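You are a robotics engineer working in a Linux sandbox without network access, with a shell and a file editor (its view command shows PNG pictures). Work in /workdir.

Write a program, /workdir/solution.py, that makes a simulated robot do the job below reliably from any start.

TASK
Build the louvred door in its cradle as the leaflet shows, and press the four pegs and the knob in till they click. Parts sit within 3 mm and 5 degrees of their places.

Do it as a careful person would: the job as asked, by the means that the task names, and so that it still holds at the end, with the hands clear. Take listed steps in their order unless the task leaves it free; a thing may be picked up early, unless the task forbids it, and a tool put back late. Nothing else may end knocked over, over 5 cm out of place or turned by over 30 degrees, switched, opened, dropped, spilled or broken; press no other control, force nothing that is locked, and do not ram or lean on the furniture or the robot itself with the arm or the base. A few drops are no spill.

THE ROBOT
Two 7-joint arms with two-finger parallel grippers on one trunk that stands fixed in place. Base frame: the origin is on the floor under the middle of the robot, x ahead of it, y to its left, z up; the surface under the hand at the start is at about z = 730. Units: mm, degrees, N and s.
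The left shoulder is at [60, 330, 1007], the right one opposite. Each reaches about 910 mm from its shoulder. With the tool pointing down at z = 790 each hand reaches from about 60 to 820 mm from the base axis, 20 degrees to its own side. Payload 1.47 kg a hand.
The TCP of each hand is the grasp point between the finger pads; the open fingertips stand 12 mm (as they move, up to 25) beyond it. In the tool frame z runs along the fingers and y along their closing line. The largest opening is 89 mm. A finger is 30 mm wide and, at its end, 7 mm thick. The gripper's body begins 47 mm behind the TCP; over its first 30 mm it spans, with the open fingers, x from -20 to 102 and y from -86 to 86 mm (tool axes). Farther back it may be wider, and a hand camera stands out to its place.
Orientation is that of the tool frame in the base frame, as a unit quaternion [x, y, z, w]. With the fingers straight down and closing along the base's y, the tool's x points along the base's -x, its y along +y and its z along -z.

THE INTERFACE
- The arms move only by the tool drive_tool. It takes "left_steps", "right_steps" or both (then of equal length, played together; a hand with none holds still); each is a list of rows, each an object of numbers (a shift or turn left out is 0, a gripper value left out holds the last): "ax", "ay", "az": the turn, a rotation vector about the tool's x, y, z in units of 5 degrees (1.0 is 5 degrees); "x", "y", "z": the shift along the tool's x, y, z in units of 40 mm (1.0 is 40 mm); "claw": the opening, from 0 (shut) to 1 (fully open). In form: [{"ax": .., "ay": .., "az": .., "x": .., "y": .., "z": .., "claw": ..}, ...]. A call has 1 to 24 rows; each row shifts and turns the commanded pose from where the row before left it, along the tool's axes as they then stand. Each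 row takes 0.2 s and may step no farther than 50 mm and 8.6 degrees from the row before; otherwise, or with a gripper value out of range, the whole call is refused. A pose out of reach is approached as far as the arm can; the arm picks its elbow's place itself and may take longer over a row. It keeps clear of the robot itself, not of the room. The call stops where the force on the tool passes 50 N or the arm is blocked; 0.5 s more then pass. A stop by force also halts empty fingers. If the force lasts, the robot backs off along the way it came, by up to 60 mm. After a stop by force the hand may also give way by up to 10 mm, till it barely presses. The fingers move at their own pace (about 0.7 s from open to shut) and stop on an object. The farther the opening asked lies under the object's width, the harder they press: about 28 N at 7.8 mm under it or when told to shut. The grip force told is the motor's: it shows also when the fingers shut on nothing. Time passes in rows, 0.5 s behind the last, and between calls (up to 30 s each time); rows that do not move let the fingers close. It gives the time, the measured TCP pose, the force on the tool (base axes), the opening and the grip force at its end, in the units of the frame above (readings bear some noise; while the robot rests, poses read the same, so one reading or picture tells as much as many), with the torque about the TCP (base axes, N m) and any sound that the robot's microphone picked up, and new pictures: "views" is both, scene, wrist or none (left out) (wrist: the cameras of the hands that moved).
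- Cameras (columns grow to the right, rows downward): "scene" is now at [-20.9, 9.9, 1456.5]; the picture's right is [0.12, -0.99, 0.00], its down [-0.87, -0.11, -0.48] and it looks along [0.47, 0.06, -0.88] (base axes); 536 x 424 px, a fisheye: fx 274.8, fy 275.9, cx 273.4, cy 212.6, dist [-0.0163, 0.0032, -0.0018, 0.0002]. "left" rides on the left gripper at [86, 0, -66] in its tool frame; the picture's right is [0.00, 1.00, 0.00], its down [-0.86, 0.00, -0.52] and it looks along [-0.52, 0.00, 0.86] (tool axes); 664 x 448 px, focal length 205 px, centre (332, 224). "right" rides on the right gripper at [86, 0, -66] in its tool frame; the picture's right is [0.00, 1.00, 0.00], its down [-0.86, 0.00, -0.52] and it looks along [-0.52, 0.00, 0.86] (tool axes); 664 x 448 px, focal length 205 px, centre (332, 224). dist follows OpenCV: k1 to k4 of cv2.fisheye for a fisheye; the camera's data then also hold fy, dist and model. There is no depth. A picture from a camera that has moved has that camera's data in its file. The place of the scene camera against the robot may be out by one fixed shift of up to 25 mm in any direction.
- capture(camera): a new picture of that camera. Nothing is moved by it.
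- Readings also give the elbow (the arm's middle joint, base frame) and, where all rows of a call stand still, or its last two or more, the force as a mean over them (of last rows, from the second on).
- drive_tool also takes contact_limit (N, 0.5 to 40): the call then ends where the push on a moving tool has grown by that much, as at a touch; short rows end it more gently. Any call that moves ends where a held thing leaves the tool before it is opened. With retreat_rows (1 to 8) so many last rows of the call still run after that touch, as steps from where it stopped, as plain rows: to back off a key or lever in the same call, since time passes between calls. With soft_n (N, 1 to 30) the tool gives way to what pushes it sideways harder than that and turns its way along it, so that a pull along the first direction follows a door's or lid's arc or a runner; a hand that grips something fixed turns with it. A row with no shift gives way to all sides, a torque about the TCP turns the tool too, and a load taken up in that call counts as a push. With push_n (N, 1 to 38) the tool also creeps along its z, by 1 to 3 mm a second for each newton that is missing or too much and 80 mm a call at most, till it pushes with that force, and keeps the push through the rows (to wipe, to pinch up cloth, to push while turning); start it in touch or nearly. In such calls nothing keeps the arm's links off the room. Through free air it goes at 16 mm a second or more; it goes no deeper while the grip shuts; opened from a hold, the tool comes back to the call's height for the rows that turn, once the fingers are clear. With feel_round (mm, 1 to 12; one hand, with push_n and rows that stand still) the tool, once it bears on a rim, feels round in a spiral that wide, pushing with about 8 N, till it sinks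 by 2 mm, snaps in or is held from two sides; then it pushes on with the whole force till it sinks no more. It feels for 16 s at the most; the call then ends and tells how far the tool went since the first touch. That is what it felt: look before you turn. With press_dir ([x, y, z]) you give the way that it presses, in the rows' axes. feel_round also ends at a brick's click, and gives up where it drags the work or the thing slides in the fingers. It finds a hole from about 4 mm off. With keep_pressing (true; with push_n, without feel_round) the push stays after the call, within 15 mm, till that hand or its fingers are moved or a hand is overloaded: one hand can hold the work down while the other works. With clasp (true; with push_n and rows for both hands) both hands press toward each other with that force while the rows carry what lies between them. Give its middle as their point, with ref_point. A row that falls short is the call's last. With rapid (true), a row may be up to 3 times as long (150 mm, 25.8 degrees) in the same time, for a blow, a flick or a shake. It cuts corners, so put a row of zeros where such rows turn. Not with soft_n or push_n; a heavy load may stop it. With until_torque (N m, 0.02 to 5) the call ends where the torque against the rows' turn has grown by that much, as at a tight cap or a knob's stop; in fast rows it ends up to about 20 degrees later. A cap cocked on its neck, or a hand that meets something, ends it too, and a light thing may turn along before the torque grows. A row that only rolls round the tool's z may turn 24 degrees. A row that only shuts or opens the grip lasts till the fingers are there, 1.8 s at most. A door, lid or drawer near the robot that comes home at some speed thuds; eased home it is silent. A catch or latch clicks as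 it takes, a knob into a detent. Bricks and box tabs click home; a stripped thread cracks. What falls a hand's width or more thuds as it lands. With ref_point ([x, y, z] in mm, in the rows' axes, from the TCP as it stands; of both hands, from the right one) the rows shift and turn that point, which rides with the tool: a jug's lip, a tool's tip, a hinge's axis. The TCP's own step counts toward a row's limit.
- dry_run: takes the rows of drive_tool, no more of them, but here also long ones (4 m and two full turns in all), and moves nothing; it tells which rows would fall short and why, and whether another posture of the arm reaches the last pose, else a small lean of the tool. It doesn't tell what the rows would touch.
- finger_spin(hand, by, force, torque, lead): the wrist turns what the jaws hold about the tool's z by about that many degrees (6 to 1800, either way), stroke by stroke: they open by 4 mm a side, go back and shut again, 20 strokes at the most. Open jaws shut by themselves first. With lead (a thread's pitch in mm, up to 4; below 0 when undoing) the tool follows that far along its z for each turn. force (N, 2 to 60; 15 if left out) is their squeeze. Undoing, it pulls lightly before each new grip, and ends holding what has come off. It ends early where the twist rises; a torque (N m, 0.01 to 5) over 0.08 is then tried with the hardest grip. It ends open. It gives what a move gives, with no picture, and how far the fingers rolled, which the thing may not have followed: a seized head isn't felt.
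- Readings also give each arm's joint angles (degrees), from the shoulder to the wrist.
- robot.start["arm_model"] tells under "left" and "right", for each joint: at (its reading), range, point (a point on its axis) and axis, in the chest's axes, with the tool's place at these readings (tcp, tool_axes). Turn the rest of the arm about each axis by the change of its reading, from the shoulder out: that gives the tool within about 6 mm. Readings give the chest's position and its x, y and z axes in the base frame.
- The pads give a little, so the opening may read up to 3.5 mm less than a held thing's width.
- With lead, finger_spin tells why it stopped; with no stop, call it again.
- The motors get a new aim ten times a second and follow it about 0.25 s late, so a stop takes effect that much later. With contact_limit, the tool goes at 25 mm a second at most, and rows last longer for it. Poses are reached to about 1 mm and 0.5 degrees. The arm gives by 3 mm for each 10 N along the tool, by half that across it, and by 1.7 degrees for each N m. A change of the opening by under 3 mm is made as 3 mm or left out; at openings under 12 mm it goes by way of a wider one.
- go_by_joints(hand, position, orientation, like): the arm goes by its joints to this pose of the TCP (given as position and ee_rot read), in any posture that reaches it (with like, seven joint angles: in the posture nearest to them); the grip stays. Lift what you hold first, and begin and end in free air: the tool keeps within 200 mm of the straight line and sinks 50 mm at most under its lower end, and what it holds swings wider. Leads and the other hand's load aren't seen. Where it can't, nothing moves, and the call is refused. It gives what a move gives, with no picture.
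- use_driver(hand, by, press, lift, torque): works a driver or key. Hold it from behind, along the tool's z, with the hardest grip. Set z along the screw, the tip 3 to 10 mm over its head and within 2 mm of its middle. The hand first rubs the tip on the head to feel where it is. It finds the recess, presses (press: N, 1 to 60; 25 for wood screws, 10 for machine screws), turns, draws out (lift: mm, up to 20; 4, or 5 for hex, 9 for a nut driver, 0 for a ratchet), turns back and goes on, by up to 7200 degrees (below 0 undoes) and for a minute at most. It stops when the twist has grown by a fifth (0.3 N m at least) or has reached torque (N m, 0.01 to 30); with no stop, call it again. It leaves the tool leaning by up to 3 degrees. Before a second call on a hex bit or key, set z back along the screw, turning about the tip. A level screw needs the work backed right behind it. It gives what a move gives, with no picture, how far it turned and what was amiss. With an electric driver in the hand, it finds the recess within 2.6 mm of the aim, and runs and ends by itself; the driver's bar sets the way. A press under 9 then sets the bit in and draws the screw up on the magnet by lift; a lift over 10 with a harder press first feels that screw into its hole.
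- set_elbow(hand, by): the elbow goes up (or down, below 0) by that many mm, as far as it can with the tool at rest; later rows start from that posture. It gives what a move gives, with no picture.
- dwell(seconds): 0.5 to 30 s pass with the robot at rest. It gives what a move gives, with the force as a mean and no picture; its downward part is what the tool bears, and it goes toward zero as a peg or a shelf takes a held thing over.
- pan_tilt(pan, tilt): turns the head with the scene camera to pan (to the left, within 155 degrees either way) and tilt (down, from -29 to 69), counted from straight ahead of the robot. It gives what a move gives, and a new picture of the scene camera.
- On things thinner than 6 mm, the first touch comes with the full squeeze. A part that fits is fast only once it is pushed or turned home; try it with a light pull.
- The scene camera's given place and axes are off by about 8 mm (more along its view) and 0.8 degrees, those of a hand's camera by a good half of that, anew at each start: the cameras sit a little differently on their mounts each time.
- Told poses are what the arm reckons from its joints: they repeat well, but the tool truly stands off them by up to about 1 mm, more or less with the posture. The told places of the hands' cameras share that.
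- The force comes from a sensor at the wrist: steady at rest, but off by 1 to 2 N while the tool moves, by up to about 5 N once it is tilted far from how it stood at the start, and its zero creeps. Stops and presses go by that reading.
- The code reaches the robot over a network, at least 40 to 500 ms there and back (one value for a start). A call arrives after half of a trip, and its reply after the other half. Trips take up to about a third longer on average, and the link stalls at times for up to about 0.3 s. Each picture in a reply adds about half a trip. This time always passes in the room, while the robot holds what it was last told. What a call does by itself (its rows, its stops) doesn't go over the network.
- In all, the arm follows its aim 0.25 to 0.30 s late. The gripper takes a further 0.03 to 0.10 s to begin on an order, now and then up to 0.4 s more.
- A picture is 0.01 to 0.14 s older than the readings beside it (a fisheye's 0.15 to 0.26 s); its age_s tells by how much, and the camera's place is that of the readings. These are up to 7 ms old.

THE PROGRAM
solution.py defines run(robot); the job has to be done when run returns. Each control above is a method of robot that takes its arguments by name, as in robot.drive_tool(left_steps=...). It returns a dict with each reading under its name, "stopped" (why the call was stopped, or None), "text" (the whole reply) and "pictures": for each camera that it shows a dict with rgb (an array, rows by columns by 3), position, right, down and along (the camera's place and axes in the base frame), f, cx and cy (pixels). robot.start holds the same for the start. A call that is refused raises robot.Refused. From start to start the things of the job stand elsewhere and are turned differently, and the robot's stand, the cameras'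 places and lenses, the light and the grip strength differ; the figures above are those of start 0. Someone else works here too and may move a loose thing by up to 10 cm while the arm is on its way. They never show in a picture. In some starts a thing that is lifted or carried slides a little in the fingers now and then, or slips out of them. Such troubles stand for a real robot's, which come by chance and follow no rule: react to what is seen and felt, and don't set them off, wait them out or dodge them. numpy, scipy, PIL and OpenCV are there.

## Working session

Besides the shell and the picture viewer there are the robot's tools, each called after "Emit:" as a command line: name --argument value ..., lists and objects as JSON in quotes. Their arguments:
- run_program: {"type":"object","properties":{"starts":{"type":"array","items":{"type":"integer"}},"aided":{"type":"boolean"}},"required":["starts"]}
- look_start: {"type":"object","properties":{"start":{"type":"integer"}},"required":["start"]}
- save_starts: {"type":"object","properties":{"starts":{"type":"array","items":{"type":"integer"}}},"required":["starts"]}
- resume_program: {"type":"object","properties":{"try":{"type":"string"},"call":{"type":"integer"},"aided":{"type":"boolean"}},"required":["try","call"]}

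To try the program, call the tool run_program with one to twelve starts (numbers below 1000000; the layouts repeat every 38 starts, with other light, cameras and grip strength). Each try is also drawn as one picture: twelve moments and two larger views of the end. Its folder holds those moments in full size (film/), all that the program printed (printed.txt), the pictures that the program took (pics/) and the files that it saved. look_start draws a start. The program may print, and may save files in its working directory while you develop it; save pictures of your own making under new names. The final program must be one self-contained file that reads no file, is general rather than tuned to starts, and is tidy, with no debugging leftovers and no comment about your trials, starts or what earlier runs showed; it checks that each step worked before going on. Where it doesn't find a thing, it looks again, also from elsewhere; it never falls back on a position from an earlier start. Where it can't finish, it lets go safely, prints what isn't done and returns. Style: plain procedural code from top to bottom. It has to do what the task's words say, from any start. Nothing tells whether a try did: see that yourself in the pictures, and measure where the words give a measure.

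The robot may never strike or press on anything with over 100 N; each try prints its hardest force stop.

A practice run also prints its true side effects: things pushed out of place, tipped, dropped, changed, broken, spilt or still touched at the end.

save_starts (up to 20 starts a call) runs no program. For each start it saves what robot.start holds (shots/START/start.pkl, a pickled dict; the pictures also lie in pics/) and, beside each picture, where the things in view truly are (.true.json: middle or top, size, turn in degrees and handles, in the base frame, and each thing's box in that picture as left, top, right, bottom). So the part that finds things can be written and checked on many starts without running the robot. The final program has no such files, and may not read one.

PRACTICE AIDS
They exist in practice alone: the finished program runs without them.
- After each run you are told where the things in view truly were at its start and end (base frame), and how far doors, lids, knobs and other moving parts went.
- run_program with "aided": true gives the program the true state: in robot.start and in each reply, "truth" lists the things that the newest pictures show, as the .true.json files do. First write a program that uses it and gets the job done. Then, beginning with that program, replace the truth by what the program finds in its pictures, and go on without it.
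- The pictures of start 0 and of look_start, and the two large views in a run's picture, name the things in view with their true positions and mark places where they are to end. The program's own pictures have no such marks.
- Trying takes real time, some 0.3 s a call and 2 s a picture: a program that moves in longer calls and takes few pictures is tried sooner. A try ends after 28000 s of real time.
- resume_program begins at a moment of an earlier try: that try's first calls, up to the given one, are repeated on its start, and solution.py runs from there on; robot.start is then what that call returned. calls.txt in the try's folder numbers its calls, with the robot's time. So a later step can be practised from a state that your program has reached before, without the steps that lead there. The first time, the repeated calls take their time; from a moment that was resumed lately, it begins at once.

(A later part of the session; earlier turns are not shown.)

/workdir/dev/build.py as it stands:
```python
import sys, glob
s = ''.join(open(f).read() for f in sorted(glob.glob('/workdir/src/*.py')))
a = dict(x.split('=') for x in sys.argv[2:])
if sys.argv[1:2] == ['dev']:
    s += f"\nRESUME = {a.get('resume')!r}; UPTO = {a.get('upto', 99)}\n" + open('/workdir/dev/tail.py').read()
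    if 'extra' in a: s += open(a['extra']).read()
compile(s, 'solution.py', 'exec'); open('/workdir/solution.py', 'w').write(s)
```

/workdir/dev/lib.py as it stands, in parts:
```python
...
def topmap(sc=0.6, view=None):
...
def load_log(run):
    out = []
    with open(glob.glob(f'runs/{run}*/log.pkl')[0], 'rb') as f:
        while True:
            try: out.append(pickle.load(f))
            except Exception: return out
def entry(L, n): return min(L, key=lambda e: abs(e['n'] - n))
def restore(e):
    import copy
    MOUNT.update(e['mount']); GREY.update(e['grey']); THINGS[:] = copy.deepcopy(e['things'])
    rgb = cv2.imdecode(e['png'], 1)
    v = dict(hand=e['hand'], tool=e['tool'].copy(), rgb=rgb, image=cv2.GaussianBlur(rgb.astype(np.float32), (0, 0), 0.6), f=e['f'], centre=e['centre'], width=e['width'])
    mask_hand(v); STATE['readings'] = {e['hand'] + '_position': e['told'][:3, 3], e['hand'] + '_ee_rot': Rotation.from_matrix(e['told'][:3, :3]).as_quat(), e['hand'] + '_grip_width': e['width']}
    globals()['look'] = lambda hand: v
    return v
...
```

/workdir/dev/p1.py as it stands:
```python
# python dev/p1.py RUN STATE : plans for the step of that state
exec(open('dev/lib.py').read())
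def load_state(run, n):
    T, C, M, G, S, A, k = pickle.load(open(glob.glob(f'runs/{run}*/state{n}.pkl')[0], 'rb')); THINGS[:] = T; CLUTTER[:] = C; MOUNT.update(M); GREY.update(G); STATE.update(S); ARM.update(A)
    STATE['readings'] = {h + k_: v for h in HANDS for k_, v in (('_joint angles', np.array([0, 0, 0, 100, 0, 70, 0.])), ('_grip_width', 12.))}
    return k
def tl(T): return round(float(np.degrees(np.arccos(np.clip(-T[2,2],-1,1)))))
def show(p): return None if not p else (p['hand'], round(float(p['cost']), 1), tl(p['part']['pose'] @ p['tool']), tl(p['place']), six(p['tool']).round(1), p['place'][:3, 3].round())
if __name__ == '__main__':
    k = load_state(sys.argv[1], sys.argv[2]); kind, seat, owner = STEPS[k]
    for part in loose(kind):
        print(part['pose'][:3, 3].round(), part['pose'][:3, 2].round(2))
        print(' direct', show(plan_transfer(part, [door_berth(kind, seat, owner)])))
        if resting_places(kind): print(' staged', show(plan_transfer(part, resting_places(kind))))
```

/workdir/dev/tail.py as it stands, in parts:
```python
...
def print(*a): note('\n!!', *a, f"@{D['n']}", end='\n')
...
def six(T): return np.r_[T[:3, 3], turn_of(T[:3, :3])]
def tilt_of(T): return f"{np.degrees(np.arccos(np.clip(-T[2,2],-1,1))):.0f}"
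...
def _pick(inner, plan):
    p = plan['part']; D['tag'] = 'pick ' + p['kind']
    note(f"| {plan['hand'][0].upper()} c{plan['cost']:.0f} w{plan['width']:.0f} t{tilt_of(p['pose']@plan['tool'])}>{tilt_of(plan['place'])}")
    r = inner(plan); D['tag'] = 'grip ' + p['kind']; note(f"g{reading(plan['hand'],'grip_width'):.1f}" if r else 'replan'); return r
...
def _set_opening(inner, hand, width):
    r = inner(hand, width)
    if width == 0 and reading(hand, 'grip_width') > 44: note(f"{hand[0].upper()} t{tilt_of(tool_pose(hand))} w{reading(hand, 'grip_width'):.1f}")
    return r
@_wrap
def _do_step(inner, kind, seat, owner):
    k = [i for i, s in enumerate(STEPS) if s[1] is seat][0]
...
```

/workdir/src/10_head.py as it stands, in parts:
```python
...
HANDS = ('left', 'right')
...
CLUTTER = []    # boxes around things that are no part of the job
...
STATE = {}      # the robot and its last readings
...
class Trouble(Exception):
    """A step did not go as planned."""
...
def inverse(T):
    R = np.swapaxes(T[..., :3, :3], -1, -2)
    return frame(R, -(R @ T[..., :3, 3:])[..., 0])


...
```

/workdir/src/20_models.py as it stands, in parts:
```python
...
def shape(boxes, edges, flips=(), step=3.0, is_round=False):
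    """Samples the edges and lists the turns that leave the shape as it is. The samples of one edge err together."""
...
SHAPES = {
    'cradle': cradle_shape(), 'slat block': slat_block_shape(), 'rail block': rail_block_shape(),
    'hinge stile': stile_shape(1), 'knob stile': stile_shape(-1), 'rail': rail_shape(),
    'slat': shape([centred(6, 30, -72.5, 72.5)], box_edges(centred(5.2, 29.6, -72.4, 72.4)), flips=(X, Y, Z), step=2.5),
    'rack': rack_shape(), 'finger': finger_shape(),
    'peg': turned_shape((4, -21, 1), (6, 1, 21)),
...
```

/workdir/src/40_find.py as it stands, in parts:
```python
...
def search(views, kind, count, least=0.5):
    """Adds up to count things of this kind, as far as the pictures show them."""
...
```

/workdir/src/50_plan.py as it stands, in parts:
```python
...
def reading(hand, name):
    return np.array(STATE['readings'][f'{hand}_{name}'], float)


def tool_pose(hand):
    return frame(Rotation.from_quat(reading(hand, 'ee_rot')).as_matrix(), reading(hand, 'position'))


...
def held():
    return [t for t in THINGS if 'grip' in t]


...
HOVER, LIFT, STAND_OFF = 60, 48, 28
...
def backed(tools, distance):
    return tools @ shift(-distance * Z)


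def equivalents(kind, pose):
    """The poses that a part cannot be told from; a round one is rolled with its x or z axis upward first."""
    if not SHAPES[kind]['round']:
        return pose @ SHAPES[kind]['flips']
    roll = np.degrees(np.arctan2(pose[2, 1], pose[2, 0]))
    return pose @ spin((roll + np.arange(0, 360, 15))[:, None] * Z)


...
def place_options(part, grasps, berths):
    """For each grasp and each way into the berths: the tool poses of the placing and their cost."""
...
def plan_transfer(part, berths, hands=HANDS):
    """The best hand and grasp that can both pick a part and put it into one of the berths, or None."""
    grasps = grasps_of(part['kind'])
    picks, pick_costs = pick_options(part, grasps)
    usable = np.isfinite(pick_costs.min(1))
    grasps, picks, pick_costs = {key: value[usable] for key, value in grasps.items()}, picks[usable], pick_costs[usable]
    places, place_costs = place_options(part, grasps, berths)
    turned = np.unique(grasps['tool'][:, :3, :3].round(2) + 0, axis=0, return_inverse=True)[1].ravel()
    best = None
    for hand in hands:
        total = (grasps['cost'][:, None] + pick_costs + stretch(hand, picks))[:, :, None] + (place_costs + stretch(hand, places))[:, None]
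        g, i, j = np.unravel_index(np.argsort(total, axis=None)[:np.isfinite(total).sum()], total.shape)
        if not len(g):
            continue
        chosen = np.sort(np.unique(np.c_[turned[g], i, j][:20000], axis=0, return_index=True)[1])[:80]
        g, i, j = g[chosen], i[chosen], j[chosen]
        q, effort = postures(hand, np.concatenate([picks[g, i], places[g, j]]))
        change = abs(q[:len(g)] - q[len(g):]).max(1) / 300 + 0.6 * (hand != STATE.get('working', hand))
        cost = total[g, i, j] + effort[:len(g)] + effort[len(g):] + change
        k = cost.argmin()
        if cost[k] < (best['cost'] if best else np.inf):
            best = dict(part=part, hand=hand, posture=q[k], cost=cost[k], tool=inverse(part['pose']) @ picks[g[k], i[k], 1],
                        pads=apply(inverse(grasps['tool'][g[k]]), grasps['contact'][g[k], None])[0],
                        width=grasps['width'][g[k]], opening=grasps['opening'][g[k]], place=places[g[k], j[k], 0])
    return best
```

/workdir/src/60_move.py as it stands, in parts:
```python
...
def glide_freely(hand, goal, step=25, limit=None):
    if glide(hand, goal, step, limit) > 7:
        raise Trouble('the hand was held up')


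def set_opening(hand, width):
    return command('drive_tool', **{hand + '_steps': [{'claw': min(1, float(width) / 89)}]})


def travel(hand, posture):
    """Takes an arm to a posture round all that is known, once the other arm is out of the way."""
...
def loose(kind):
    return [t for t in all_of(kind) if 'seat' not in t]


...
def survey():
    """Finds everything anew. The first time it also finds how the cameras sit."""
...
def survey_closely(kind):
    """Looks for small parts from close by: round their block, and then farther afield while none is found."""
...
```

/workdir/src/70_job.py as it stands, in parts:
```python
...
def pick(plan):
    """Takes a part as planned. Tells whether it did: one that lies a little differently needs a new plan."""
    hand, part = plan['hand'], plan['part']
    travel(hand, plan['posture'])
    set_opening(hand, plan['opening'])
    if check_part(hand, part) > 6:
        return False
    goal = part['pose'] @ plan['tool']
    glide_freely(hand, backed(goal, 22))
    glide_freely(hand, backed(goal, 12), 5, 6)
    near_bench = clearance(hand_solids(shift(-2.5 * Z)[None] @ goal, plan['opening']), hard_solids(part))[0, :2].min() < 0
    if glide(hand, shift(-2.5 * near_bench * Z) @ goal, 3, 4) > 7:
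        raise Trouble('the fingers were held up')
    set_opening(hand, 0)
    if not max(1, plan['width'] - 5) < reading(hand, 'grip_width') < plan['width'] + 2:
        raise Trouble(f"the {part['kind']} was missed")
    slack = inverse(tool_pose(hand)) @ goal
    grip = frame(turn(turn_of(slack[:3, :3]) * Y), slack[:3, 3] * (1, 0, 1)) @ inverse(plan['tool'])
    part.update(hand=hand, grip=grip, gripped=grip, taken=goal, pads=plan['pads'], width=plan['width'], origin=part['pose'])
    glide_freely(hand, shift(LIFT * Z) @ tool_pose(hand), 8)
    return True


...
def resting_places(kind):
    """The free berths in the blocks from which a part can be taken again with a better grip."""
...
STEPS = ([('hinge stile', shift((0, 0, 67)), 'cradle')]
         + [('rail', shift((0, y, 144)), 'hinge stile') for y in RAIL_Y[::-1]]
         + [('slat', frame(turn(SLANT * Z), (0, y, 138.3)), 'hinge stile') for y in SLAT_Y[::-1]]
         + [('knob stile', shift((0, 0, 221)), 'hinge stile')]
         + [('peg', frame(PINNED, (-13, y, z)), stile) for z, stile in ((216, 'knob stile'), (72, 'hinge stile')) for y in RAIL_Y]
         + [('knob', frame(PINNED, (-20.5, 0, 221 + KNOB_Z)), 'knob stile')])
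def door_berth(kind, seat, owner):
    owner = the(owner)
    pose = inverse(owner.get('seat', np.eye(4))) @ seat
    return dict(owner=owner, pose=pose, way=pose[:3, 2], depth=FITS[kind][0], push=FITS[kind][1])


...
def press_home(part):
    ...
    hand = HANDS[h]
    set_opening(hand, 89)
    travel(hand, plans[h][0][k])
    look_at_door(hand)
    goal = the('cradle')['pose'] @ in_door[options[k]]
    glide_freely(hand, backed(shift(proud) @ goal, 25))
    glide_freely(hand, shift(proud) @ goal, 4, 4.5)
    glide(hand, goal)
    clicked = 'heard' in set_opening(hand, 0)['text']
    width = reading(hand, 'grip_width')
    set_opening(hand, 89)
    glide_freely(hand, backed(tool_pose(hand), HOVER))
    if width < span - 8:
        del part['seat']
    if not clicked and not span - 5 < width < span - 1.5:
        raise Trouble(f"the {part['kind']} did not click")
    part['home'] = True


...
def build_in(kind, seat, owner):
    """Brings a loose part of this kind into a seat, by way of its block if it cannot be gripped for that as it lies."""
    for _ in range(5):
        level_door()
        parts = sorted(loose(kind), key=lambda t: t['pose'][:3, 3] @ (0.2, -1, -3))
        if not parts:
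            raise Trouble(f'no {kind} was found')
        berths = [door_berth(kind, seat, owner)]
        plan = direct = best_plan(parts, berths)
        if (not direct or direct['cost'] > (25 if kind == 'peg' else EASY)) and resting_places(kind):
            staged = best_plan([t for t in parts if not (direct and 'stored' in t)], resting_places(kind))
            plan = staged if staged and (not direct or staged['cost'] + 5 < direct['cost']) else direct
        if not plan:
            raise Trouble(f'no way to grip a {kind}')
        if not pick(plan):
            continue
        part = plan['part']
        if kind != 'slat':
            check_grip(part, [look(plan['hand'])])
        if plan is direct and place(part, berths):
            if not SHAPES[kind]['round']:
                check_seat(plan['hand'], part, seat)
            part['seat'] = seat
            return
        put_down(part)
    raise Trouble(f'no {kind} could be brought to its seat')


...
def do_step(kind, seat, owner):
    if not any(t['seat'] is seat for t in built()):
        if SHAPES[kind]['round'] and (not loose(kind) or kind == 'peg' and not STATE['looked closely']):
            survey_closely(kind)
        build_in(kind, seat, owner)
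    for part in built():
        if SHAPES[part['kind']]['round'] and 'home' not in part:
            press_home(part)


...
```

```bash
cd /workdir && cat > dev/p2.py <<'E'
exec(open('dev/p1.py').read().split("if __name__")[0])
k = load_state('029', 450); L = load_log('030'); e = entry(L, 461); restore(e); STATE['readings'].update({h + k_: v for h in HANDS for k_, v in (('_joint angles', np.array([0, 0, 0, 100, 0, 70, 0.])), ('_grip_width', 12.))})
part = held()[0]; print(e['n'], six(inverse(part['grip'])), six(inverse(part['gripped'])), part['origin'][:3,3], part['taken'][:3,3])
grasp = dict(tool=inverse(part['grip'])[None], width=np.array([part['width']]), contact=np.zeros((1, 3)))
legs, costs = (values[0] for values in place_options(part, grasp, resting_places('peg'))); print(np.sort(costs)[:5])
legs, costs = (values[0] for values in place_options(part, grasp, [door_berth(*STEPS[k])])); print(costs.round())
C = list(CLUTTER); CLUTTER[:] = []
legs, costs = (values[0] for values in place_options(part, grasp, [door_berth(*STEPS[k])])); print(costs.round())
CLUTTER[:] = C; a = topmap(); load_state('029', 601); cv2.imwrite('viz/a.png', np.hstack([a, topmap()]))
E
python dev/p2.py
```

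```text
461 [ -7.97  16.23  21.96  49.56  79.52 -49.74] [ -7.97  16.23  21.96  49.56  79.52 -49.74] [ 505.15 -265.79  737.17] [ 524.71 -275.66  756.95]
[inf inf inf inf inf]
[inf inf inf inf inf inf inf inf inf inf inf inf inf inf inf inf inf inf inf inf inf inf inf inf]
[inf inf inf inf inf inf inf inf inf inf inf inf inf inf inf inf inf inf inf inf inf inf inf inf]
```

View /workdir/viz/a.png

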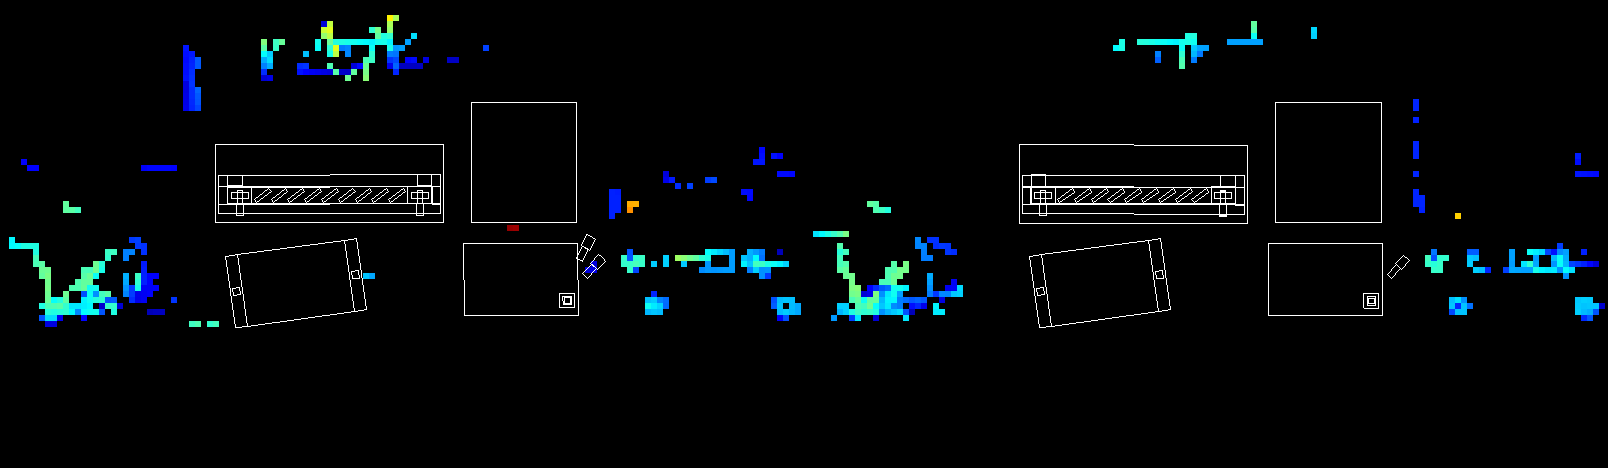

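```bash
cd /workdir && python - <<'E'
p='src/50_plan.py'; s=open(p).read()
s=s.replace("""cost=cost[k], tool=inverse(part['pose']) @ picks[g[k], i[k], 1],
                        pads=""","""cost=cost[k], tool=grasps['tool'][g[k]],
                        pose=equivalents(part['kind'], part['pose'])[i[k]],
                        pads=""")
open(p,'w').write(s)
p='src/70_job.py'; s=open(p).read()
s=s.replace("""    hand, part = plan['hand'], plan['part']
    travel(hand, plan['posture'])""","""    hand, part = plan['hand'], plan['part']
    part['pose'] = plan['pose']
    travel(hand, plan['posture'])""")
a=s.index("    clicked = 'heard' in"); b=s.index("    part['home'] = True")
s=s[:a]+"""    for _ in range(5):
        clicked = 'heard' in set_opening(hand, 0)['text']
        width = reading(hand, 'grip_width')
        set_opening(hand, width + 10)
        if clicked or width < span - 1.5:
            break
    set_opening(hand, 89)
    glide_freely(hand, backed(tool_pose(hand), HOVER))
    if width < span - 8:
        del part['seat']
    if not clicked and not span - 5 < width < span - 1.5:
        raise Trouble(f"the {part['kind']} did not click")
"""+s[b:]
s=s.replace("""        if SHAPES[kind]['round'] and (not loose(kind) or kind == 'peg' and not STATE['looked closely']):
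            survey_closely(kind)
""","""        if seat is STEPS[-5][1]:
            survey()
        if SHAPES[kind]['round'] and (not loose(kind) or kind == 'peg' and not STATE['looked closely']):
            survey_closely(kind)
""")
open(p,'w').write(s)
p='dev/tail.py'; s=open(p).read()
s=s.replace("t{tilt_of(p['pose']@plan['tool'])}","t{tilt_of(plan['pose']@plan['tool'])}")
s=s.replace("""w{reading(hand, 'grip_width'):.1f}")
    return r
@_wrap
def _do_step""","""w{reading(hand, 'grip_width'):.1f}/{reading(hand, 'finger_force'):.0f}")
    return r
@_wrap
def _do_step""")
open(p,'w').write(s)
E
python dev/build.py dev resume=/workdir/runs/030_start1/state555.pkl
```

```text
(no output)
```

Emit:
resume_program --try "030_start1" --call 555 --aided true

```text
start 1: the program ran to its end; ended at 1251 s after 140 calls; force stops 0; side effects: none; picture: runs/031_start1/film.png
truly, at the start (base frame, mm): hinge stile middle [482.0, 220.0, 763.0], turned -82.0 degrees; knob stile middle [415.0, 211.0, 763.0], turned -82.0 degrees; tenoned rail middle [490.0, -120.0, 820.0], turned -90.0 degrees; tenoned rail middle [490.0, -200.0, 820.0], turned -90.0 degrees; louvre slat middle [580.0, -105.0, 808.0], turned -90.0 degrees; louvre slat middle [580.0, -165.0, 808.0], turned -90.0 degrees; louvre slat middle [580.0, -225.0, 808.0], turned -90.0 degrees; louvre slat middle [650.0, -105.0, 808.0], turned -90.0 degrees; louvre slat middle [650.0, -165.0, 808.0], turned -90.0 degrees; louvre slat middle [650.0, -225.0, 808.0], turned -90.0 degrees; louvre slat middle [720.0, -105.0, 808.0], turned -90.0 degrees; louvre slat middle [720.0, -165.0, 808.0], turned -90.0 degrees; louvre slat middle [720.0, -225.0, 808.0], turned -90.0 degrees; walnut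 peg middle [420.0, -84.0, 759.0], turned 90.0 degrees; walnut peg middle [513.0, -49.0, 736.0], turned -42.0 degrees; walnut peg middle [476.0, -281.0, 736.0], turned 137.0 degrees
truly, at the end (base frame, mm): hinge stile middle [595.0, 161.0, 797.0], turned -90.0 degrees; knob stile middle [595.0, 161.0, 951.0], turned -90.0 degrees; tenoned rail middle [595.0, 311.0, 874.0], turned -90.0 degrees; tenoned rail middle [595.0, 11.0, 874.0], turned -90.0 degrees; louvre slat middle [595.0, 273.0, 868.0], turned 125.0 degrees; louvre slat middle [595.0, 189.0, 868.0], turned 125.0 degrees; louvre slat middle [595.0, 105.0, 868.0], turned -55.0 degrees; louvre slat middle [595.0, 245.0, 868.0], turned -55.0 degrees; louvre slat middle [595.0, 161.0, 868.0], turned -55.0 degrees; louvre slat middle [595.0, 77.0, 868.0], turned -55.0 degrees; louvre slat middle [595.0, 217.0, 868.0], turned -55.0 degrees; louvre slat middle [595.0, 133.0, 868.0], turned -55.0 degrees; louvre slat middle [595.0, 48.0, 868.0], turned -55.0 degrees; walnut peg middle [582.0, 311.0, 946.0], turned 91.0 degrees; walnut peg middle [583.0, 311.0, 802.0], turned 90.0 degrees; walnut peg middle [582.0, 11.0, 802.0], turned -90.0 degrees
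```

```bash
cd /workdir && cat runs/031*/out.txt
```

```text
15 peg@555 close  [76, 61] | R c11 w12 t1>45 d0.8 m49@573 g12.2 ~(0.1 0.2 10.1) T(-0.2 0.4 13.7) | press <heard: snap> R t50 w66.2/28 t=1075
16 peg@601 | R c9 w12 t1>0 d0.6 m62@604 g12.2 T(1.4 0.2 0.1) | L c14 w12 t0>45 d1.2 m80@626 g12.2 t(0.1 0.0 4.7) ~(-0.3 -0.4 10.1) T(0.1 -0.3 14.3) | press <heard: snap> L t70 w66.2/28 t=1183
17 knob@659 | R c9 w24 t44>45 d1.0 m64@664 g23.8 T(0.2 -0.5 9.7) | press <heard: snap> L t0 w50.8/28 t=1248
end t=1251 real=534 cpu=17 looks=29
```

```bash
cd /workdir && ls runs/031_start1/film | tail -4; python -c "
import cv2,glob
f=sorted(glob.glob('runs/031_start1/film/*'))
im=cv2.imread('runs/031_start1/film.png'); print(im.shape); h=im.shape[0]
cv2.imwrite('viz/a.png', im[int(h*0.55):])"; python dev/build.py dev
```

```text
08_1132s.png
09_1132s.png
10_1192s.png
11_1251s.png
(1000, 1280, 3)
```

View /workdir/viz/a.png

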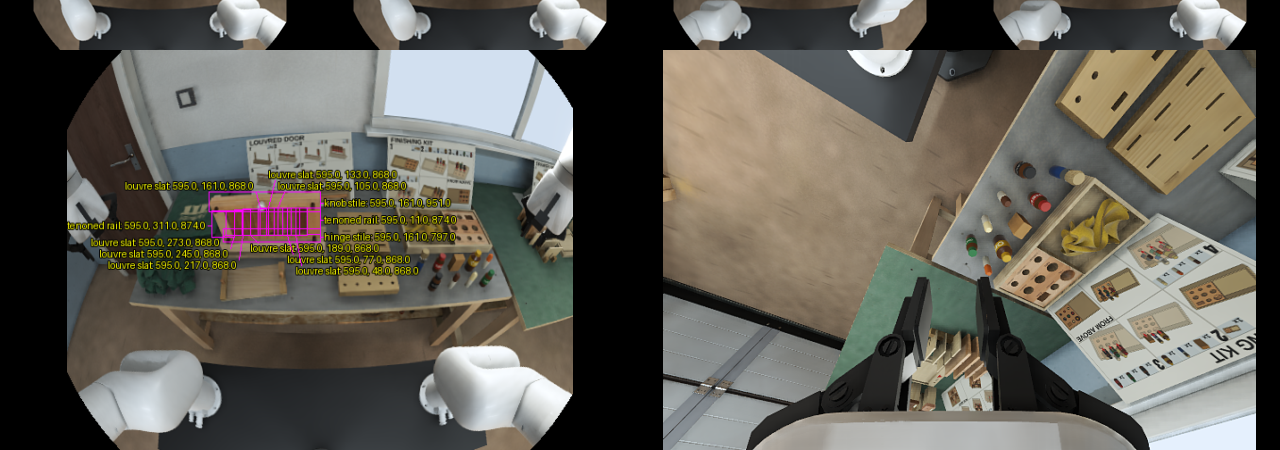

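Emit:
run_program --starts '[0,2,3,4,5,6]' --aided true

```text
start 0: the program ran to its end; ended at 1281 s after 742 calls; force stops 0; side effects: none; picture: runs/032_start0/film.png
truly, at the start (base frame, mm): hinge stile middle [377.0, 256.0, 763.0], turned -80.0 degrees; knob stile middle [310.0, 244.0, 763.0], turned -80.0 degrees; tenoned rail middle [390.0, -70.0, 820.0], turned -90.0 degrees; tenoned rail middle [401.0, -232.0, 814.0], turned -127.0 degrees; louvre slat middle [482.0, -51.0, 808.0], turned -87.0 degrees; louvre slat middle [485.0, -111.0, 808.0], turned -87.0 degrees; louvre slat middle [488.0, -171.0, 808.0], turned -87.0 degrees; louvre slat middle [552.0, -48.0, 808.0], turned -87.0 degrees; louvre slat middle [555.0, -108.0, 808.0], turned -87.0 degrees; louvre slat middle [558.0, -168.0, 808.0], turned -87.0 degrees; louvre slat middle [622.0, -45.0, 808.0], turned -87.0 degrees; louvre slat middle [625.0, -105.0, 808.0], turned -87.0 degrees; louvre slat middle [628.0, -165.0, 808.0], turned -87.0 degrees; walnut peg middle [276.0, -133.0, 736.0], turned -87.0 degrees; walnut peg middle [279.0, -60.0, 736.0], turned -83.0 degrees; walnut peg middle [320.0, -110.0, 759.0], turned 90.0 degrees
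truly, at the end (base frame, mm): hinge stile middle [493.0, 209.0, 797.0], turned -89.0 degrees; knob stile middle [494.0, 209.0, 951.0], turned -89.0 degrees; tenoned rail middle [492.0, 358.0, 874.0], turned 90.0 degrees; tenoned rail middle [495.0, 58.0, 874.0], turned -89.0 degrees; louvre slat middle [492.0, 320.0, 868.0], turned -54.0 degrees; louvre slat middle [493.0, 237.0, 868.0], turned -54.0 degrees; louvre slat middle [494.0, 153.0, 868.0], turned -54.0 degrees; louvre slat middle [493.0, 293.0, 868.0], turned -54.0 degrees; louvre slat middle [494.0, 209.0, 868.0], turned -54.0 degrees; louvre slat middle [494.0, 124.0, 868.0], turned -54.0 degrees; louvre slat middle [493.0, 265.0, 868.0], turned -54.0 degrees; louvre slat middle [494.0, 180.0, 868.0], turned -54.0 degrees; louvre slat middle [495.0, 97.0, 868.0], turned -54.0 degrees; walnut peg middle [482.0, 58.0, 802.0], turned -90.0 degrees; walnut peg middle [353.0, -63.0, 766.0], turned 90.0 degrees; white knob middle [320.0, -186.0, 766.0], turned 90.0 degrees

start 2: the program ran to its end; ended at 914 s after 557 calls; force stops 0; side effects: none; picture: runs/032_start2/film.png
truly, at the start (base frame, mm): hinge stile middle [326.0, 221.0, 763.0], turned -99.0 degrees; knob stile middle [258.0, 232.0, 763.0], turned -99.0 degrees; tenoned rail middle [340.0, -120.0, 820.0], turned -90.0 degrees; tenoned rail middle [340.0, -200.0, 820.0], turned -90.0 degrees; louvre slat middle [428.0, -113.0, 808.0], turned -86.0 degrees; louvre slat middle [433.0, -172.0, 808.0], turned -86.0 degrees; louvre slat middle [437.0, -232.0, 808.0], turned -86.0 degrees; louvre slat middle [498.0, -107.0, 808.0], turned -86.0 degrees; louvre slat middle [503.0, -167.0, 808.0], turned -86.0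 degrees; louvre slat middle [507.0, -227.0, 808.0], turned -86.0 degrees; louvre slat middle [568.0, -102.0, 808.0], turned -86.0 degrees; louvre slat middle [573.0, -162.0, 808.0], turned -86.0 degrees; louvre slat middle [577.0, -222.0, 808.0], turned -86.0 degrees; walnut peg middle [226.0, -175.0, 736.0], turned -114.0 degrees; walnut peg middle [270.0, -122.0, 759.0], turned 90.0 degrees; walnut peg middle [270.0, -160.0, 759.0], turned 90.0 degrees
truly, at the end (base frame, mm): hinge stile middle [445.0, 160.0, 797.0], turned -90.0 degrees; knob stile middle [445.0, 160.0, 951.0], turned -90.0 degrees; tenoned rail middle [445.0, 309.0, 874.0], turned 90.0 degrees; tenoned rail middle [445.0, 9.0, 874.0], turned -90.0 degrees; louvre slat middle [445.0, 272.0, 868.0], turned -55.0 degrees; louvre slat middle [445.0, 187.0, 868.0], turned -55.0 degrees; louvre slat middle [445.0, 104.0, 868.0], turned -55.0 degrees; louvre slat middle [445.0, 244.0, 868.0], turned -55.0 degrees; louvre slat middle [445.0, 159.0, 868.0], turned -55.0 degrees; louvre slat middle [445.0, 75.0, 868.0], turned -55.0 degrees; louvre slat middle [445.0, 215.0, 868.0], turned -55.0 degrees; louvre slat middle [445.0, 132.0, 868.0], turned -55.0 degrees; louvre slat middle [445.0, 48.0, 868.0], turned -55.0 degrees; walnut peg middle [226.0, -175.0, 736.0], turned -114.0 degrees; walnut peg middle [274.0, 23.0, 736.0], turned 79.0 degrees; walnut peg middle [270.0, -160.0, 759.0], turned 90.0 degrees

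start 3: the program ran to its end; ended at 1062 s after 663 calls; force stops 0; side effects: none; picture: runs/032_start3/film.png
truly, at the start (base frame, mm): hinge stile middle [312.0, 210.0, 763.0], turned -86.0 degrees; knob stile middle [245.0, 205.0, 763.0], turned -86.0 degrees; tenoned rail middle [340.0, -120.0, 820.0], turned -90.0 degrees; tenoned rail middle [340.0, -200.0, 820.0], turned -90.0 degrees; louvre slat middle [442.0, -132.0, 808.0], turned -92.0 degrees; louvre slat middle [440.0, -192.0, 808.0], turned -92.0 degrees; louvre slat middle [438.0, -252.0, 808.0], turned -92.0 degrees; louvre slat middle [512.0, -135.0, 808.0], turned -92.0 degrees; louvre slat middle [510.0, -195.0, 808.0], turned -92.0 degrees; louvre slat middle [508.0, -255.0, 808.0], turned -92.0 degrees; louvre slat middle [582.0, -137.0, 808.0], turned -92.0 degrees; louvre slat middle [580.0, -197.0, 808.0], turned -92.0 degrees; louvre slat middle [578.0, -257.0, 808.0], turned -92.0 degrees; walnut peg middle [228.0, -251.0, 736.0], turned 78.0 degrees; walnut peg middle [378.0, -79.0, 736.0], turned -99.0 degrees; walnut peg middle [273.0, -273.0, 736.0], turned 170.0 degrees
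truly, at the end (base frame, mm): hinge stile middle [445.0, 160.0, 797.0], turned -90.0 degrees; knob stile middle [446.0, 160.0, 951.0], turned -90.0 degrees; tenoned rail middle [445.0, 310.0, 874.0], turned 90.0 degrees; tenoned rail middle [446.0, 10.0, 874.0], turned -90.0 degrees; louvre slat middle [445.0, 272.0, 868.0], turned -55.0 degrees; louvre slat middle [445.0, 188.0, 868.0], turned -55.0 degrees; louvre slat middle [445.0, 104.0, 868.0], turned -55.0 degrees; louvre slat middle [445.0, 244.0, 868.0], turned -55.0 degrees; louvre slat middle [445.0, 160.0, 868.0], turned -55.0 degrees; louvre slat middle [445.0, 76.0, 868.0], turned -55.0 degrees; louvre slat middle [445.0, 216.0, 868.0], turned -55.0 degrees; louvre slat middle [445.0, 132.0, 868.0], turned -55.0 degrees; louvre slat middle [445.0, 48.0, 868.0], turned -55.0 degrees; walnut peg middle [433.0, 10.0, 946.0], turned -91.0 degrees; walnut peg middle [378.0, -79.0, 736.0], turned -99.0 degrees; walnut peg middle [432.0, 10.0, 802.0], turned -93.0 degrees

start 4: the program ran to its end; ended at 1138 s after 701 calls; force stops 0; side effects: none; picture: runs/032_start4/film.png
truly, at the start (base frame, mm): hinge stile middle [335.0, 323.0, 763.0], turned -95.0 degrees; knob stile middle [267.0, 329.0, 763.0], turned -95.0 degrees; tenoned rail middle [340.0, 30.0, 820.0], turned -90.0 degrees; tenoned rail middle [340.0, -50.0, 820.0], turned -90.0 degrees; louvre slat middle [417.0, 22.0, 808.0], turned -92.0 degrees; louvre slat middle [415.0, -38.0, 808.0], turned -92.0 degrees; louvre slat middle [413.0, -98.0, 808.0], turned -92.0 degrees; louvre slat middle [487.0, 19.0, 808.0], turned -92.0 degrees; louvre slat middle [485.0, -41.0, 808.0], turned -92.0 degrees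; louvre slat middle [483.0, -101.0, 808.0], turned -92.0 degrees; louvre slat middle [557.0, 17.0, 808.0], turned -92.0 degrees; louvre slat middle [555.0, -43.0, 808.0], turned -92.0 degrees; louvre slat middle [553.0, -103.0, 808.0], turned -92.0 degrees; walnut peg middle [228.0, 4.0, 736.0], turned -111.0 degrees; walnut peg middle [237.0, 83.0, 736.0], turned -147.0 degrees; walnut peg middle [317.0, -133.0, 736.0], turned 164.0 degrees
truly, at the end (base frame, mm): hinge stile middle [446.0, 310.0, 797.0], turned -90.0 degrees; knob stile middle [446.0, 310.0, 951.0], turned -90.0 degrees; tenoned rail middle [446.0, 460.0, 874.0], turned 90.0 degrees; tenoned rail middle [446.0, 160.0, 874.0], turned -90.0 degrees; louvre slat middle [446.0, 422.0, 868.0], turned -55.0 degrees; louvre slat middle [446.0, 338.0, 868.0], turned -55.0 degrees; louvre slat middle [446.0, 254.0, 868.0], turned -55.0 degrees; louvre slat middle [446.0, 394.0, 868.0], turned -55.0 degrees; louvre slat middle [446.0, 310.0, 868.0], turned -55.0 degrees; louvre slat middle [446.0, 226.0, 868.0], turned 125.0 degrees; louvre slat middle [446.0, 366.0, 868.0], turned -55.0 degrees; louvre slat middle [446.0, 282.0, 868.0], turned -55.0 degrees; louvre slat middle [446.0, 198.0, 868.0], turned 125.0 degrees; walnut peg middle [228.0, 4.0, 736.0], turned -111.0 degrees; walnut peg middle [359.0, -136.0, 736.0], turned 96.0 degrees; white knob middle [270.0, -86.0, 766.0], turned 90.0 degrees

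start 5: the program ran to its end; ended at 465 s after 290 calls; force stops 0; side effects: none; picture: runs/032_start5/film.png
truly, at the start (base frame, mm): hinge stile middle [431.0, 260.0, 763.0], turned -95.0 degrees; knob stile middle [363.0, 266.0, 763.0], turned -95.0 degrees; tenoned rail middle [440.0, -20.0, 820.0], turned -90.0 degrees; tenoned rail middle [440.0, -100.0, 820.0], turned -90.0 degrees; louvre slat middle [530.0, -5.0, 808.0], turned -90.0 degrees; louvre slat middle [530.0, -65.0, 808.0], turned -90.0 degrees; louvre slat middle [530.0, -125.0, 808.0], turned -90.0 degrees; louvre slat middle [600.0, -5.0, 808.0], turned -90.0 degrees; louvre slat middle [600.0, -65.0, 808.0], turned -90.0 degrees; louvre slat middle [600.0, -125.0, 808.0], turned -90.0 degrees; louvre slat middle [670.0, -5.0, 808.0], turned -90.0 degrees; louvre slat middle [670.0, -65.0, 808.0], turned -90.0 degrees; louvre slat middle [670.0, -125.0, 808.0], turned -90.0 degrees; walnut peg middle [479.0, 5.0, 736.0], turned -93.0 degrees; walnut peg middle [370.0, -22.0, 759.0], turned 90.0 degrees; walnut peg middle [370.0, -60.0, 759.0], turned 90.0 degrees
truly, at the end (base frame, mm): hinge stile middle [545.0, 262.0, 797.0], turned -90.0 degrees; knob stile middle [363.0, 266.0, 763.0], turned -95.0 degrees; tenoned rail middle [545.0, 412.0, 874.0], turned -90.0 degrees; tenoned rail middle [545.0, 112.0, 874.0], turned -90.0 degrees; louvre slat middle [545.0, 374.0, 868.0], turned -55.0 degrees; louvre slat middle [545.0, 290.0, 868.0], turned -55.0 degrees; louvre slat middle [734.0, 213.0, 812.0], turned -1.0 degrees; louvre slat middle [545.0, 346.0, 868.0], turned -55.0 degrees; louvre slat middle [545.0, 262.0, 868.0], turned -55.0 degrees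; louvre slat middle [736.0, 285.0, 812.0], turned -1.0 degrees; louvre slat middle [545.0, 318.0, 868.0], turned -55.0 degrees; louvre slat middle [667.0, 473.0, 733.0], turned -96.0 degrees; louvre slat middle [862.0, 432.0, 733.0], turned 141.0 degrees; walnut peg middle [370.0, -22.0, 759.0], turned 90.0 degrees; walnut peg middle [370.0, -60.0, 759.0], turned 90.0 degrees; walnut peg middle [370.0, -98.0, 759.0], turned 90.0 degrees

start 6: the program ran to its end; ended at 854 s after 538 calls; force stops 1, the hardest at 50 N; side effects: fin brush tipped; fin brush was pushed out of place; picture: runs/032_start6/film.png
truly, at the start (base frame, mm): hinge stile middle [322.0, 312.0, 763.0], turned -88.0 degrees; knob stile middle [254.0, 310.0, 763.0], turned -88.0 degrees; tenoned rail middle [340.0, 30.0, 820.0], turned -90.0 degrees; tenoned rail middle [382.0, -85.0, 750.0], turned -95.0 degrees; louvre slat middle [432.0, 16.0, 808.0], turned -88.0 degrees; louvre slat middle [433.0, -44.0, 808.0], turned -88.0 degrees; louvre slat middle [435.0, -104.0, 808.0], turned -88.0 degrees; louvre slat middle [502.0, 18.0, 808.0], turned -88.0 degrees; louvre slat middle [503.0, -42.0, 808.0], turned -88.0 degrees; louvre slat middle [505.0, -102.0, 808.0], turned -88.0 degrees; louvre slat middle [572.0, 20.0, 808.0], turned -88.0 degrees; louvre slat middle [573.0, -40.0, 808.0], turned -88.0 degrees; louvre slat middle [575.0, -100.0, 808.0], turned -88.0 degrees; walnut peg middle [228.0, 35.0, 736.0], turned 68.0 degrees; walnut peg middle [226.0, -66.0, 736.0], turned -77.0 degrees; walnut peg middle [270.0, -10.0, 759.0], turned 90.0 degrees
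truly, at the end (base frame, mm): hinge stile middle [445.0, 310.0, 797.0], turned -90.0 degrees; knob stile middle [445.0, 310.0, 951.0], turned -90.0 degrees; tenoned rail middle [445.0, 460.0, 874.0], turned 90.0 degrees; tenoned rail middle [445.0, 160.0, 874.0], turned 90.0 degrees; louvre slat middle [444.0, 422.0, 868.0], turned -55.0 degrees; louvre slat middle [445.0, 338.0, 868.0], turned -55.0 degrees; louvre slat middle [445.0, 254.0, 868.0], turned -55.0 degrees; louvre slat middle [445.0, 394.0, 868.0], turned -55.0 degrees; louvre slat middle [445.0, 310.0, 868.0], turned -55.0 degrees; louvre slat middle [445.0, 226.0, 868.0], turned 125.0 degrees; louvre slat middle [445.0, 366.0, 868.0], turned -55.0 degrees; louvre slat middle [445.0, 282.0, 868.0], turned -55.0 degrees; louvre slat middle [445.0, 198.0, 868.0], turned 125.0 degrees; walnut peg middle [228.0, 35.0, 736.0], turned 68.0 degrees; walnut peg middle [226.0, -66.0, 736.0], turned -77.0 degrees; walnut peg middle [203.0, 440.0, 751.0], turned 141.0 degrees
```

```bash
cd /workdir && cat > dev/r.py <<'E'
# python dev/r.py RUN [all] : the lines of out.txt that show something unusual
import sys, glob, re
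for d in sorted(glob.glob(f'runs/{sys.argv[1]}*'), key=lambda d: int(d.split('start')[1])):
    print('==', d[5:]); taps = 0
    for l in open(d + '/out.txt').read().split('\n'):
        odd = l.count(' t(') > (1 if len(sys.argv) < 4 else int(sys.argv[3])) or l.count('|') > 1 + ('press' in l) or re.search(r'!!|stop|short|replan|felt|Trace|Error|File|^end|h\(|thud| m[0-3]?\d@| p-?([2-9]|\d\d)\.|w(6[89]|7\d|5[3-9])\.', l) or ('stile' in l or ' s@' in l) and '~' in l or l.startswith('survey') and ':' in l
        taps += l.count(' t(')
        if l.strip() and (odd or sys.argv[2:3] == ['all']): print(re.sub(r'<heard: snap>', 'SNAP', l)[:420])
    print('missed taps', taps)
E
python dev/r.py 032
```

```text
== 032_start0
0 hinge s@35 | R c5 w28 t15>15 d1.2 m83@39 g28.0 ~(0.4 -1.0 6.3)(0.0 0.0 0.0) [stop@60 stopped in row 3 (right hand): it sank and bears again, or i] <the right tool went since the first touch: [-1.5, -3.1, -1.8] stopped in row 3 (right hand): it sank and bears again, or is held from two sides; the commanded pose is now the measured one> T(-1.7 -2.3 13.8)(1.6 0.7 0.8) p-0.9 m79@63 t=136
1 rail@63 | L c6 w40 t15>15 d1.1 m73@68 g40.0 T(-0.3 -0.5 14.6) p-2.9 m65@87 t=181
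3 slat@110 | L c5 w6 t0>0 d2.8 m77@114 g6.0 h(-0.2 0.2 1.6)@122 T(0.4 -0.2 11.7) p0.4 m75@133 t=256
9 slat@249 | L c5 w6 t15>15 d4.5 m78@253 g6.0 h(-0.2 -0.7 -1.7)@261 T(0.1 -0.3 11.5) p2.1 m76@272 t=473
11 slat@294 | R c8 w6 t30>30 d1.0 m83@298 g6.0 h(0.1 0.0 1.5)@310 t(1.4 0.4 1.3) t(0.9 0.5 1.4) t(1.2 2.0 1.7) t(0.5 -1.1 1.3) h(-0.2 -0.1 -1.6)@344 felt(0.7 -1.3) T(0.5 0.3 11.0) p3.3 m82@358 t=601
14 peg@470 | L c8 w42 t0>0 d1.5 m45@474 g42.0 T(0.1 -0.7 0.1) | L c9 w12 t0>45 d1.5 m31@494 g12.0 t(0.2 -0.5 1.7) t(-0.0 0.6 1.7) t(-0.5 -1.2 1.5) ~(2.0 1.4 7.6) t(2.1 1.2 9.6) ~(0.8 1.3 5.0) t(1.0 1.5 7.8) t(0.4 0.5 4.8) t(0.4 -1.8 1.7) t(-2.2 -2.4 1.9) ~(1.6 1.5 5.8) T(1.2 1.5 14.7) | press SNAP L t0 w65.2/28 t=954
15 peg@565 close  [73, 60] | R c9 w42 t1>0 d1.1 m59@584 g42.0 T(0.1 -0.5 0.1) | R c11 w12 t0>45 d0.9 m83@604 g12.4 ~(-1.4 1.4 7.5) T(-0.8 0.8 13.6) | press SNAP R t50 w66.4/28 t=1075
16 peg@633 | L c16 w42 t2>0 d1.5 m71@638 g42.0 T(-0.4 -0.2 -0.0) | L c10 w12 t0>45 m0@659 
!! peg: the peg is not where it was @659
16 peg@699 close  [60] | R c7 w12 t1>0 d0.7 m34@717 g12.4 T(-0.3 0.7 1.0) | L c27 w12 t0>45 m21@740 
!! peg: the peg is not where it was @740
!! Not done: peg, knob @740
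end t=1281 real=2011 cpu=108 looks=169
missed taps 13
== 032_start2
survey t=55 cpu=22 cradle(444.7 159.8) peg:2
1 rail@62 | L c6 w40 t15>15 d1.8 m84@68 g39.9 T(-0.1 0.2 16.0) p-2.9 m73@88 t=159
2 rail@88 | L c4 w40 t15>15 d2.6 m76@92 g39.9 T(-0.0 -0.4 14.5) p-2.7 m60@110 t=194
10 slat@270 | R c5 w6 t0>0 d6.1 m70@274 replan | R c5 w6 t3>0 d0.7 m55@277 g6.1 s35@285 h(0.8 1.0 2.8)@287 T(0.5 -0.0 11.8) p0.1 m72@296 t=474
11 slat@296 | R c8 w6 t30>30 d0.7 m76@300 g6.1 T(-0.2 0.3 11.2) p5.7 m70@321 t=509
!! peg: go_by_joints was refused: it found no way there; nothing moved @405
close  [53, 54, 64, 59] | L c9 w12 t44>47 d1.9 m66@503 g12.4 h(-4.5 1.7 -4.5)@513 ~(1.2 -0.5 6.1) t(0.8 -0.8 6.2) ~(0.0 0.0 6.1) t(0.4 -0.2 6.1) ~(-1.1 -0.2 6.0) t(-2.1 -0.5 6.6) ~(2.1 -0.9 6.5) t(2.5 -1.1 7.5) h(1.9 0.9 6.7)@536 ~(0.4 -0.6 5.5) T(-0.5 -0.4 13.0) <heard: thud> | press L t1 w46.0/28 short4@556 
!! peg: the peg did not click @556
!! Not done: peg, peg, peg, peg, knob @556
end t=914 real=1405 cpu=85 looks=141
missed taps 6
== 032_start3
survey t=52 cpu=23 cradle(444.9 160.6) peg:1
1 rail@61 | L c6 w40 t15>15 d1.7 m73@67 g40.1 T(0.1 -0.3 15.6) p-3.2 m57@87 t=150
2 rail@87 | L c4 w40 t15>15 d3.9 m71@91 g40.1 h(-0.3 0.8 -1.7)@97 h(-2.0 3.3 1.8)@99 h(0.6 -1.2 -1.6)@101 h(1.2 -1.6 -0.2)@103 T(0.4 -0.5 15.1) p-4.0 m57@109 t=184
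11 slat@287 | R c8 w6 t30>30 d2.1 m80@291 g6.1 t(0.4 0.1 1.7) t(1.3 -0.1 2.0) t(0.5 1.6 2.0) t(0.8 -2.2 2.1) felt(0.7 -1.3) T(-0.2 0.5 10.9) p3.6 m67@337 t=516
14 peg@446 | L c11 w42 t15>0 d0.4 m77@450 g42.2 T(0.4 -0.4 -0.3) | L c8 w12 t0>45 d0.7 m71@475 g11.9 ~(0.1 -0.3 10.1) T(0.0 0.2 15.5) | press SNAP L t1 w65.3/25 t=787
15 peg@506 | L c14 w42 t2>0 d1.3 m76@510 g42.2 T(0.3 -0.3 0.6) | L c11 w12 t0>45 d2.0 m36@531 g11.9 ~(-0.7 0.0 9.7) T(-0.4 0.2 14.2) | press SNAP L t50 w66.3/25 t=874
!! peg: no way to grip a peg @594
!! peg: no way to grip a peg @662
!! Not done: peg, knob @662
end t=1062 real=1773 cpu=108 looks=166
missed taps 4
== 032_start4
survey t=57 cpu=22 cradle(445.5 309.9) peg:3
0 hinge s@35 | R c6 w28 t15>15 d1.8 m74@39 g27.9 ~(0.0 -0.4 5.3)(-0.2 -0.1 0.1) [stop@57 stopped in row 3 (right hand): it sank and bears again, or i] <the right tool went since the first touch: [-0.6, 2.3, -6.4] stopped in row 3 (right hand): it sank and bears again, or is held from two sides; the commanded pose is now the measured one> T(-0.1 3.3 11.6)(1.6 -0.5 -0.4) p-1.7 m71@60 t=120
1 rail@60 | L c6 w40 t15>15 d0.9 m81@65 g40.1 t(0.4 0.4 3.8) T(-0.3 0.3 14.4) p-2.0 m59@93 t=170
2 rail@93 | L c5 w40 t15>15 d1.6 m72@97 g40.1 t(0.6 -0.2 2.9) t(0.7 0.1 3.4) t(1.5 -0.4 2.9) t(-1.3 0.1 1.7) T(-0.0 0.4 15.9) p-0.6 m61@140 t=238
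9 slat@282 | L c5 w6 t0>0 d3.8 m61@286 g6.1 s39@296 short3@299 t(1.2 -0.9 -10.3) felt(0.1 11.7) t(0.3 -0.2 1.0) t(1.7 -0.3 0.9) t(-0.7 -0.5 1.0) T(-0.3 3.3 11.1) p-0.2 m79@329 t=506
close  [57, 57, 53, 49] | L c22 w12 t3>0 d2.6 m70@451 short13@452 
!! peg: the hand was held up @452
short40@454 survey t=766 cpu=9 cradle(445.6 309.6) peg:3
close peg:3 [57, 56, 43] | R c14 w42 t30>15 d1.1 m55@544 g42.2 T(1.2 -0.1 -0.4) | R c7 w12 t0>0 d1.2 m74@564 g12.2 t(0.7 0.2 3.4) t(0.2 0.3 3.4) ~(-1.9 0.1 11.5) t(-2.1 0.3 12.1) short4@588 t(1.3 0.1 3.5) t(0.4 0.1 3.3) t(-0.6 0.9 3.4) t(0.4 -0.5 3.3) ~(-2.2 1.0 6.6) t(-2.2 0.2 7.4) ~(2.5 0.1 11.0) T(2.6 0.5 13.4) short3@625 | press R t0 w72.1/28 SNAP R t1 w65.3/28 t=1014
14 peg@637 | L c19 w12 t13>0 d1.3 m37@643 g11.9 s18@649 s13@653 h(1.0 1.9 30.0)@655 s29@655 h(0.2 -1.7 -18.9)@657 T(0.3 0.4 -0.3) | L c7 w12 t0>0 d44.0 m41@664 replan | L c8 w12 t1>15 d3.5 m77@667 g11.9 ~(-1.3 -0.2 10.8) T(-0.4 -0.2 14.8) | press SNAP L t0 w65.3/28 t=1123
15 peg@695 | L c21 w42 t2>15 d42.2 m55@699 replan 
!! peg: no way to grip a peg @699
!! Not done: peg, peg, knob @699
end t=1138 real=1914 cpu=113 looks=163
missed taps 19
== 032_start5
2 rail@90 | L c4 w40 t15>15 d1.7 m73@94 g39.9 T(-0.4 -0.2 14.9) p-2.0 m54@112 t=188
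4 slat@135 | L c5 w6 t0>0 d0.6 m85@139 g6.0 t(0.4 0.3 2.5) T(-0.0 0.0 11.4) p-2.0 m88@165 t=261
6 slat@187 | L c5 w6 t0>0 d6.0 m84@191 replan | L c5 w6 t2>0 d3.0 m79@194 g6.0 T(0.1 -0.2 10.7) p-0.8 m85@212 t=327
8 slat@233 | L c7 w6 t30>30 d1.9 m80@236 g6.9 <heard: thud> [stop@242 stopped (left hand): the held thing left the tool; the comma] 
!! slat: the slat slipped out @242
survey t=433 cpu=18 cradle(545.4 261.8) slat:6
8 slat@284 | R c26 w30 t50>75 d2.9 m55@287 short3@289 
!! slat: the fingers were held up @290
!! Not done: slat, slat, slat, slat, knob stile, peg, peg, peg, peg, knob @290
  File "solution.py", line 1211, in park
  File "solution.py", line 1204, in travel_to_any
  File "solution.py", line 1191, in travel
    for q in find_path(hand, posture):
  File "solution.py", line 981, in find_path
missed taps 1
== 032_start6
0 hinge s@36 | R c6 w28 t15>15 d1.2 m69@40 g28.1 ~(0.0 0.0 6.8)(0.6 0.5 0.1) [stop@61 stopped in row 3 (right hand): it sank and bears again, or i] <the right tool went since the first touch: [-0.1, -0.2, -5.6] stopped in row 3 (right hand): it sank and bears again, or is held from two sides; the commanded pose is now the measured one> T(0.7 -0.8 12.6)(-0.0 -0.4 -0.2) p-0.7 m76@64 t=115
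1 rail@64 | L c6 w40 t15>15 d1.8 m80@70 g39.9 T(-0.4 0.4 15.2) p-2.3 m70@90 t=158
2 rail@90 | L c27 w10 t15>75 [stop@93 stopped (left hand): the force on the tool passed its limit ] 
!! rail: the arm was held up @93
2 rail@131 | L c20 w28 t15>75 d1.2 m85@136 g28.1 T(0.2 -0.1 15.2) | L c5 w40 t15>15 d1.8 m79@157 g39.9 T(0.5 -0.0 16.2) p-1.6 m62@175 t=306
14 peg@502 | L c12 w12 t45>60 d1.7 m72@508 g11.9 h(-2.4 3.1 0.7)@514 h(-2.8 2.8 0.0)@517 T(0.6 0.1 15.2) | press L t1 w45.9/25 short6@537 
!! peg: the peg did not click @537
!! Not done: peg, peg, peg, knob @537
end t=854 real=1449 cpu=93 looks=128
missed taps 3
```

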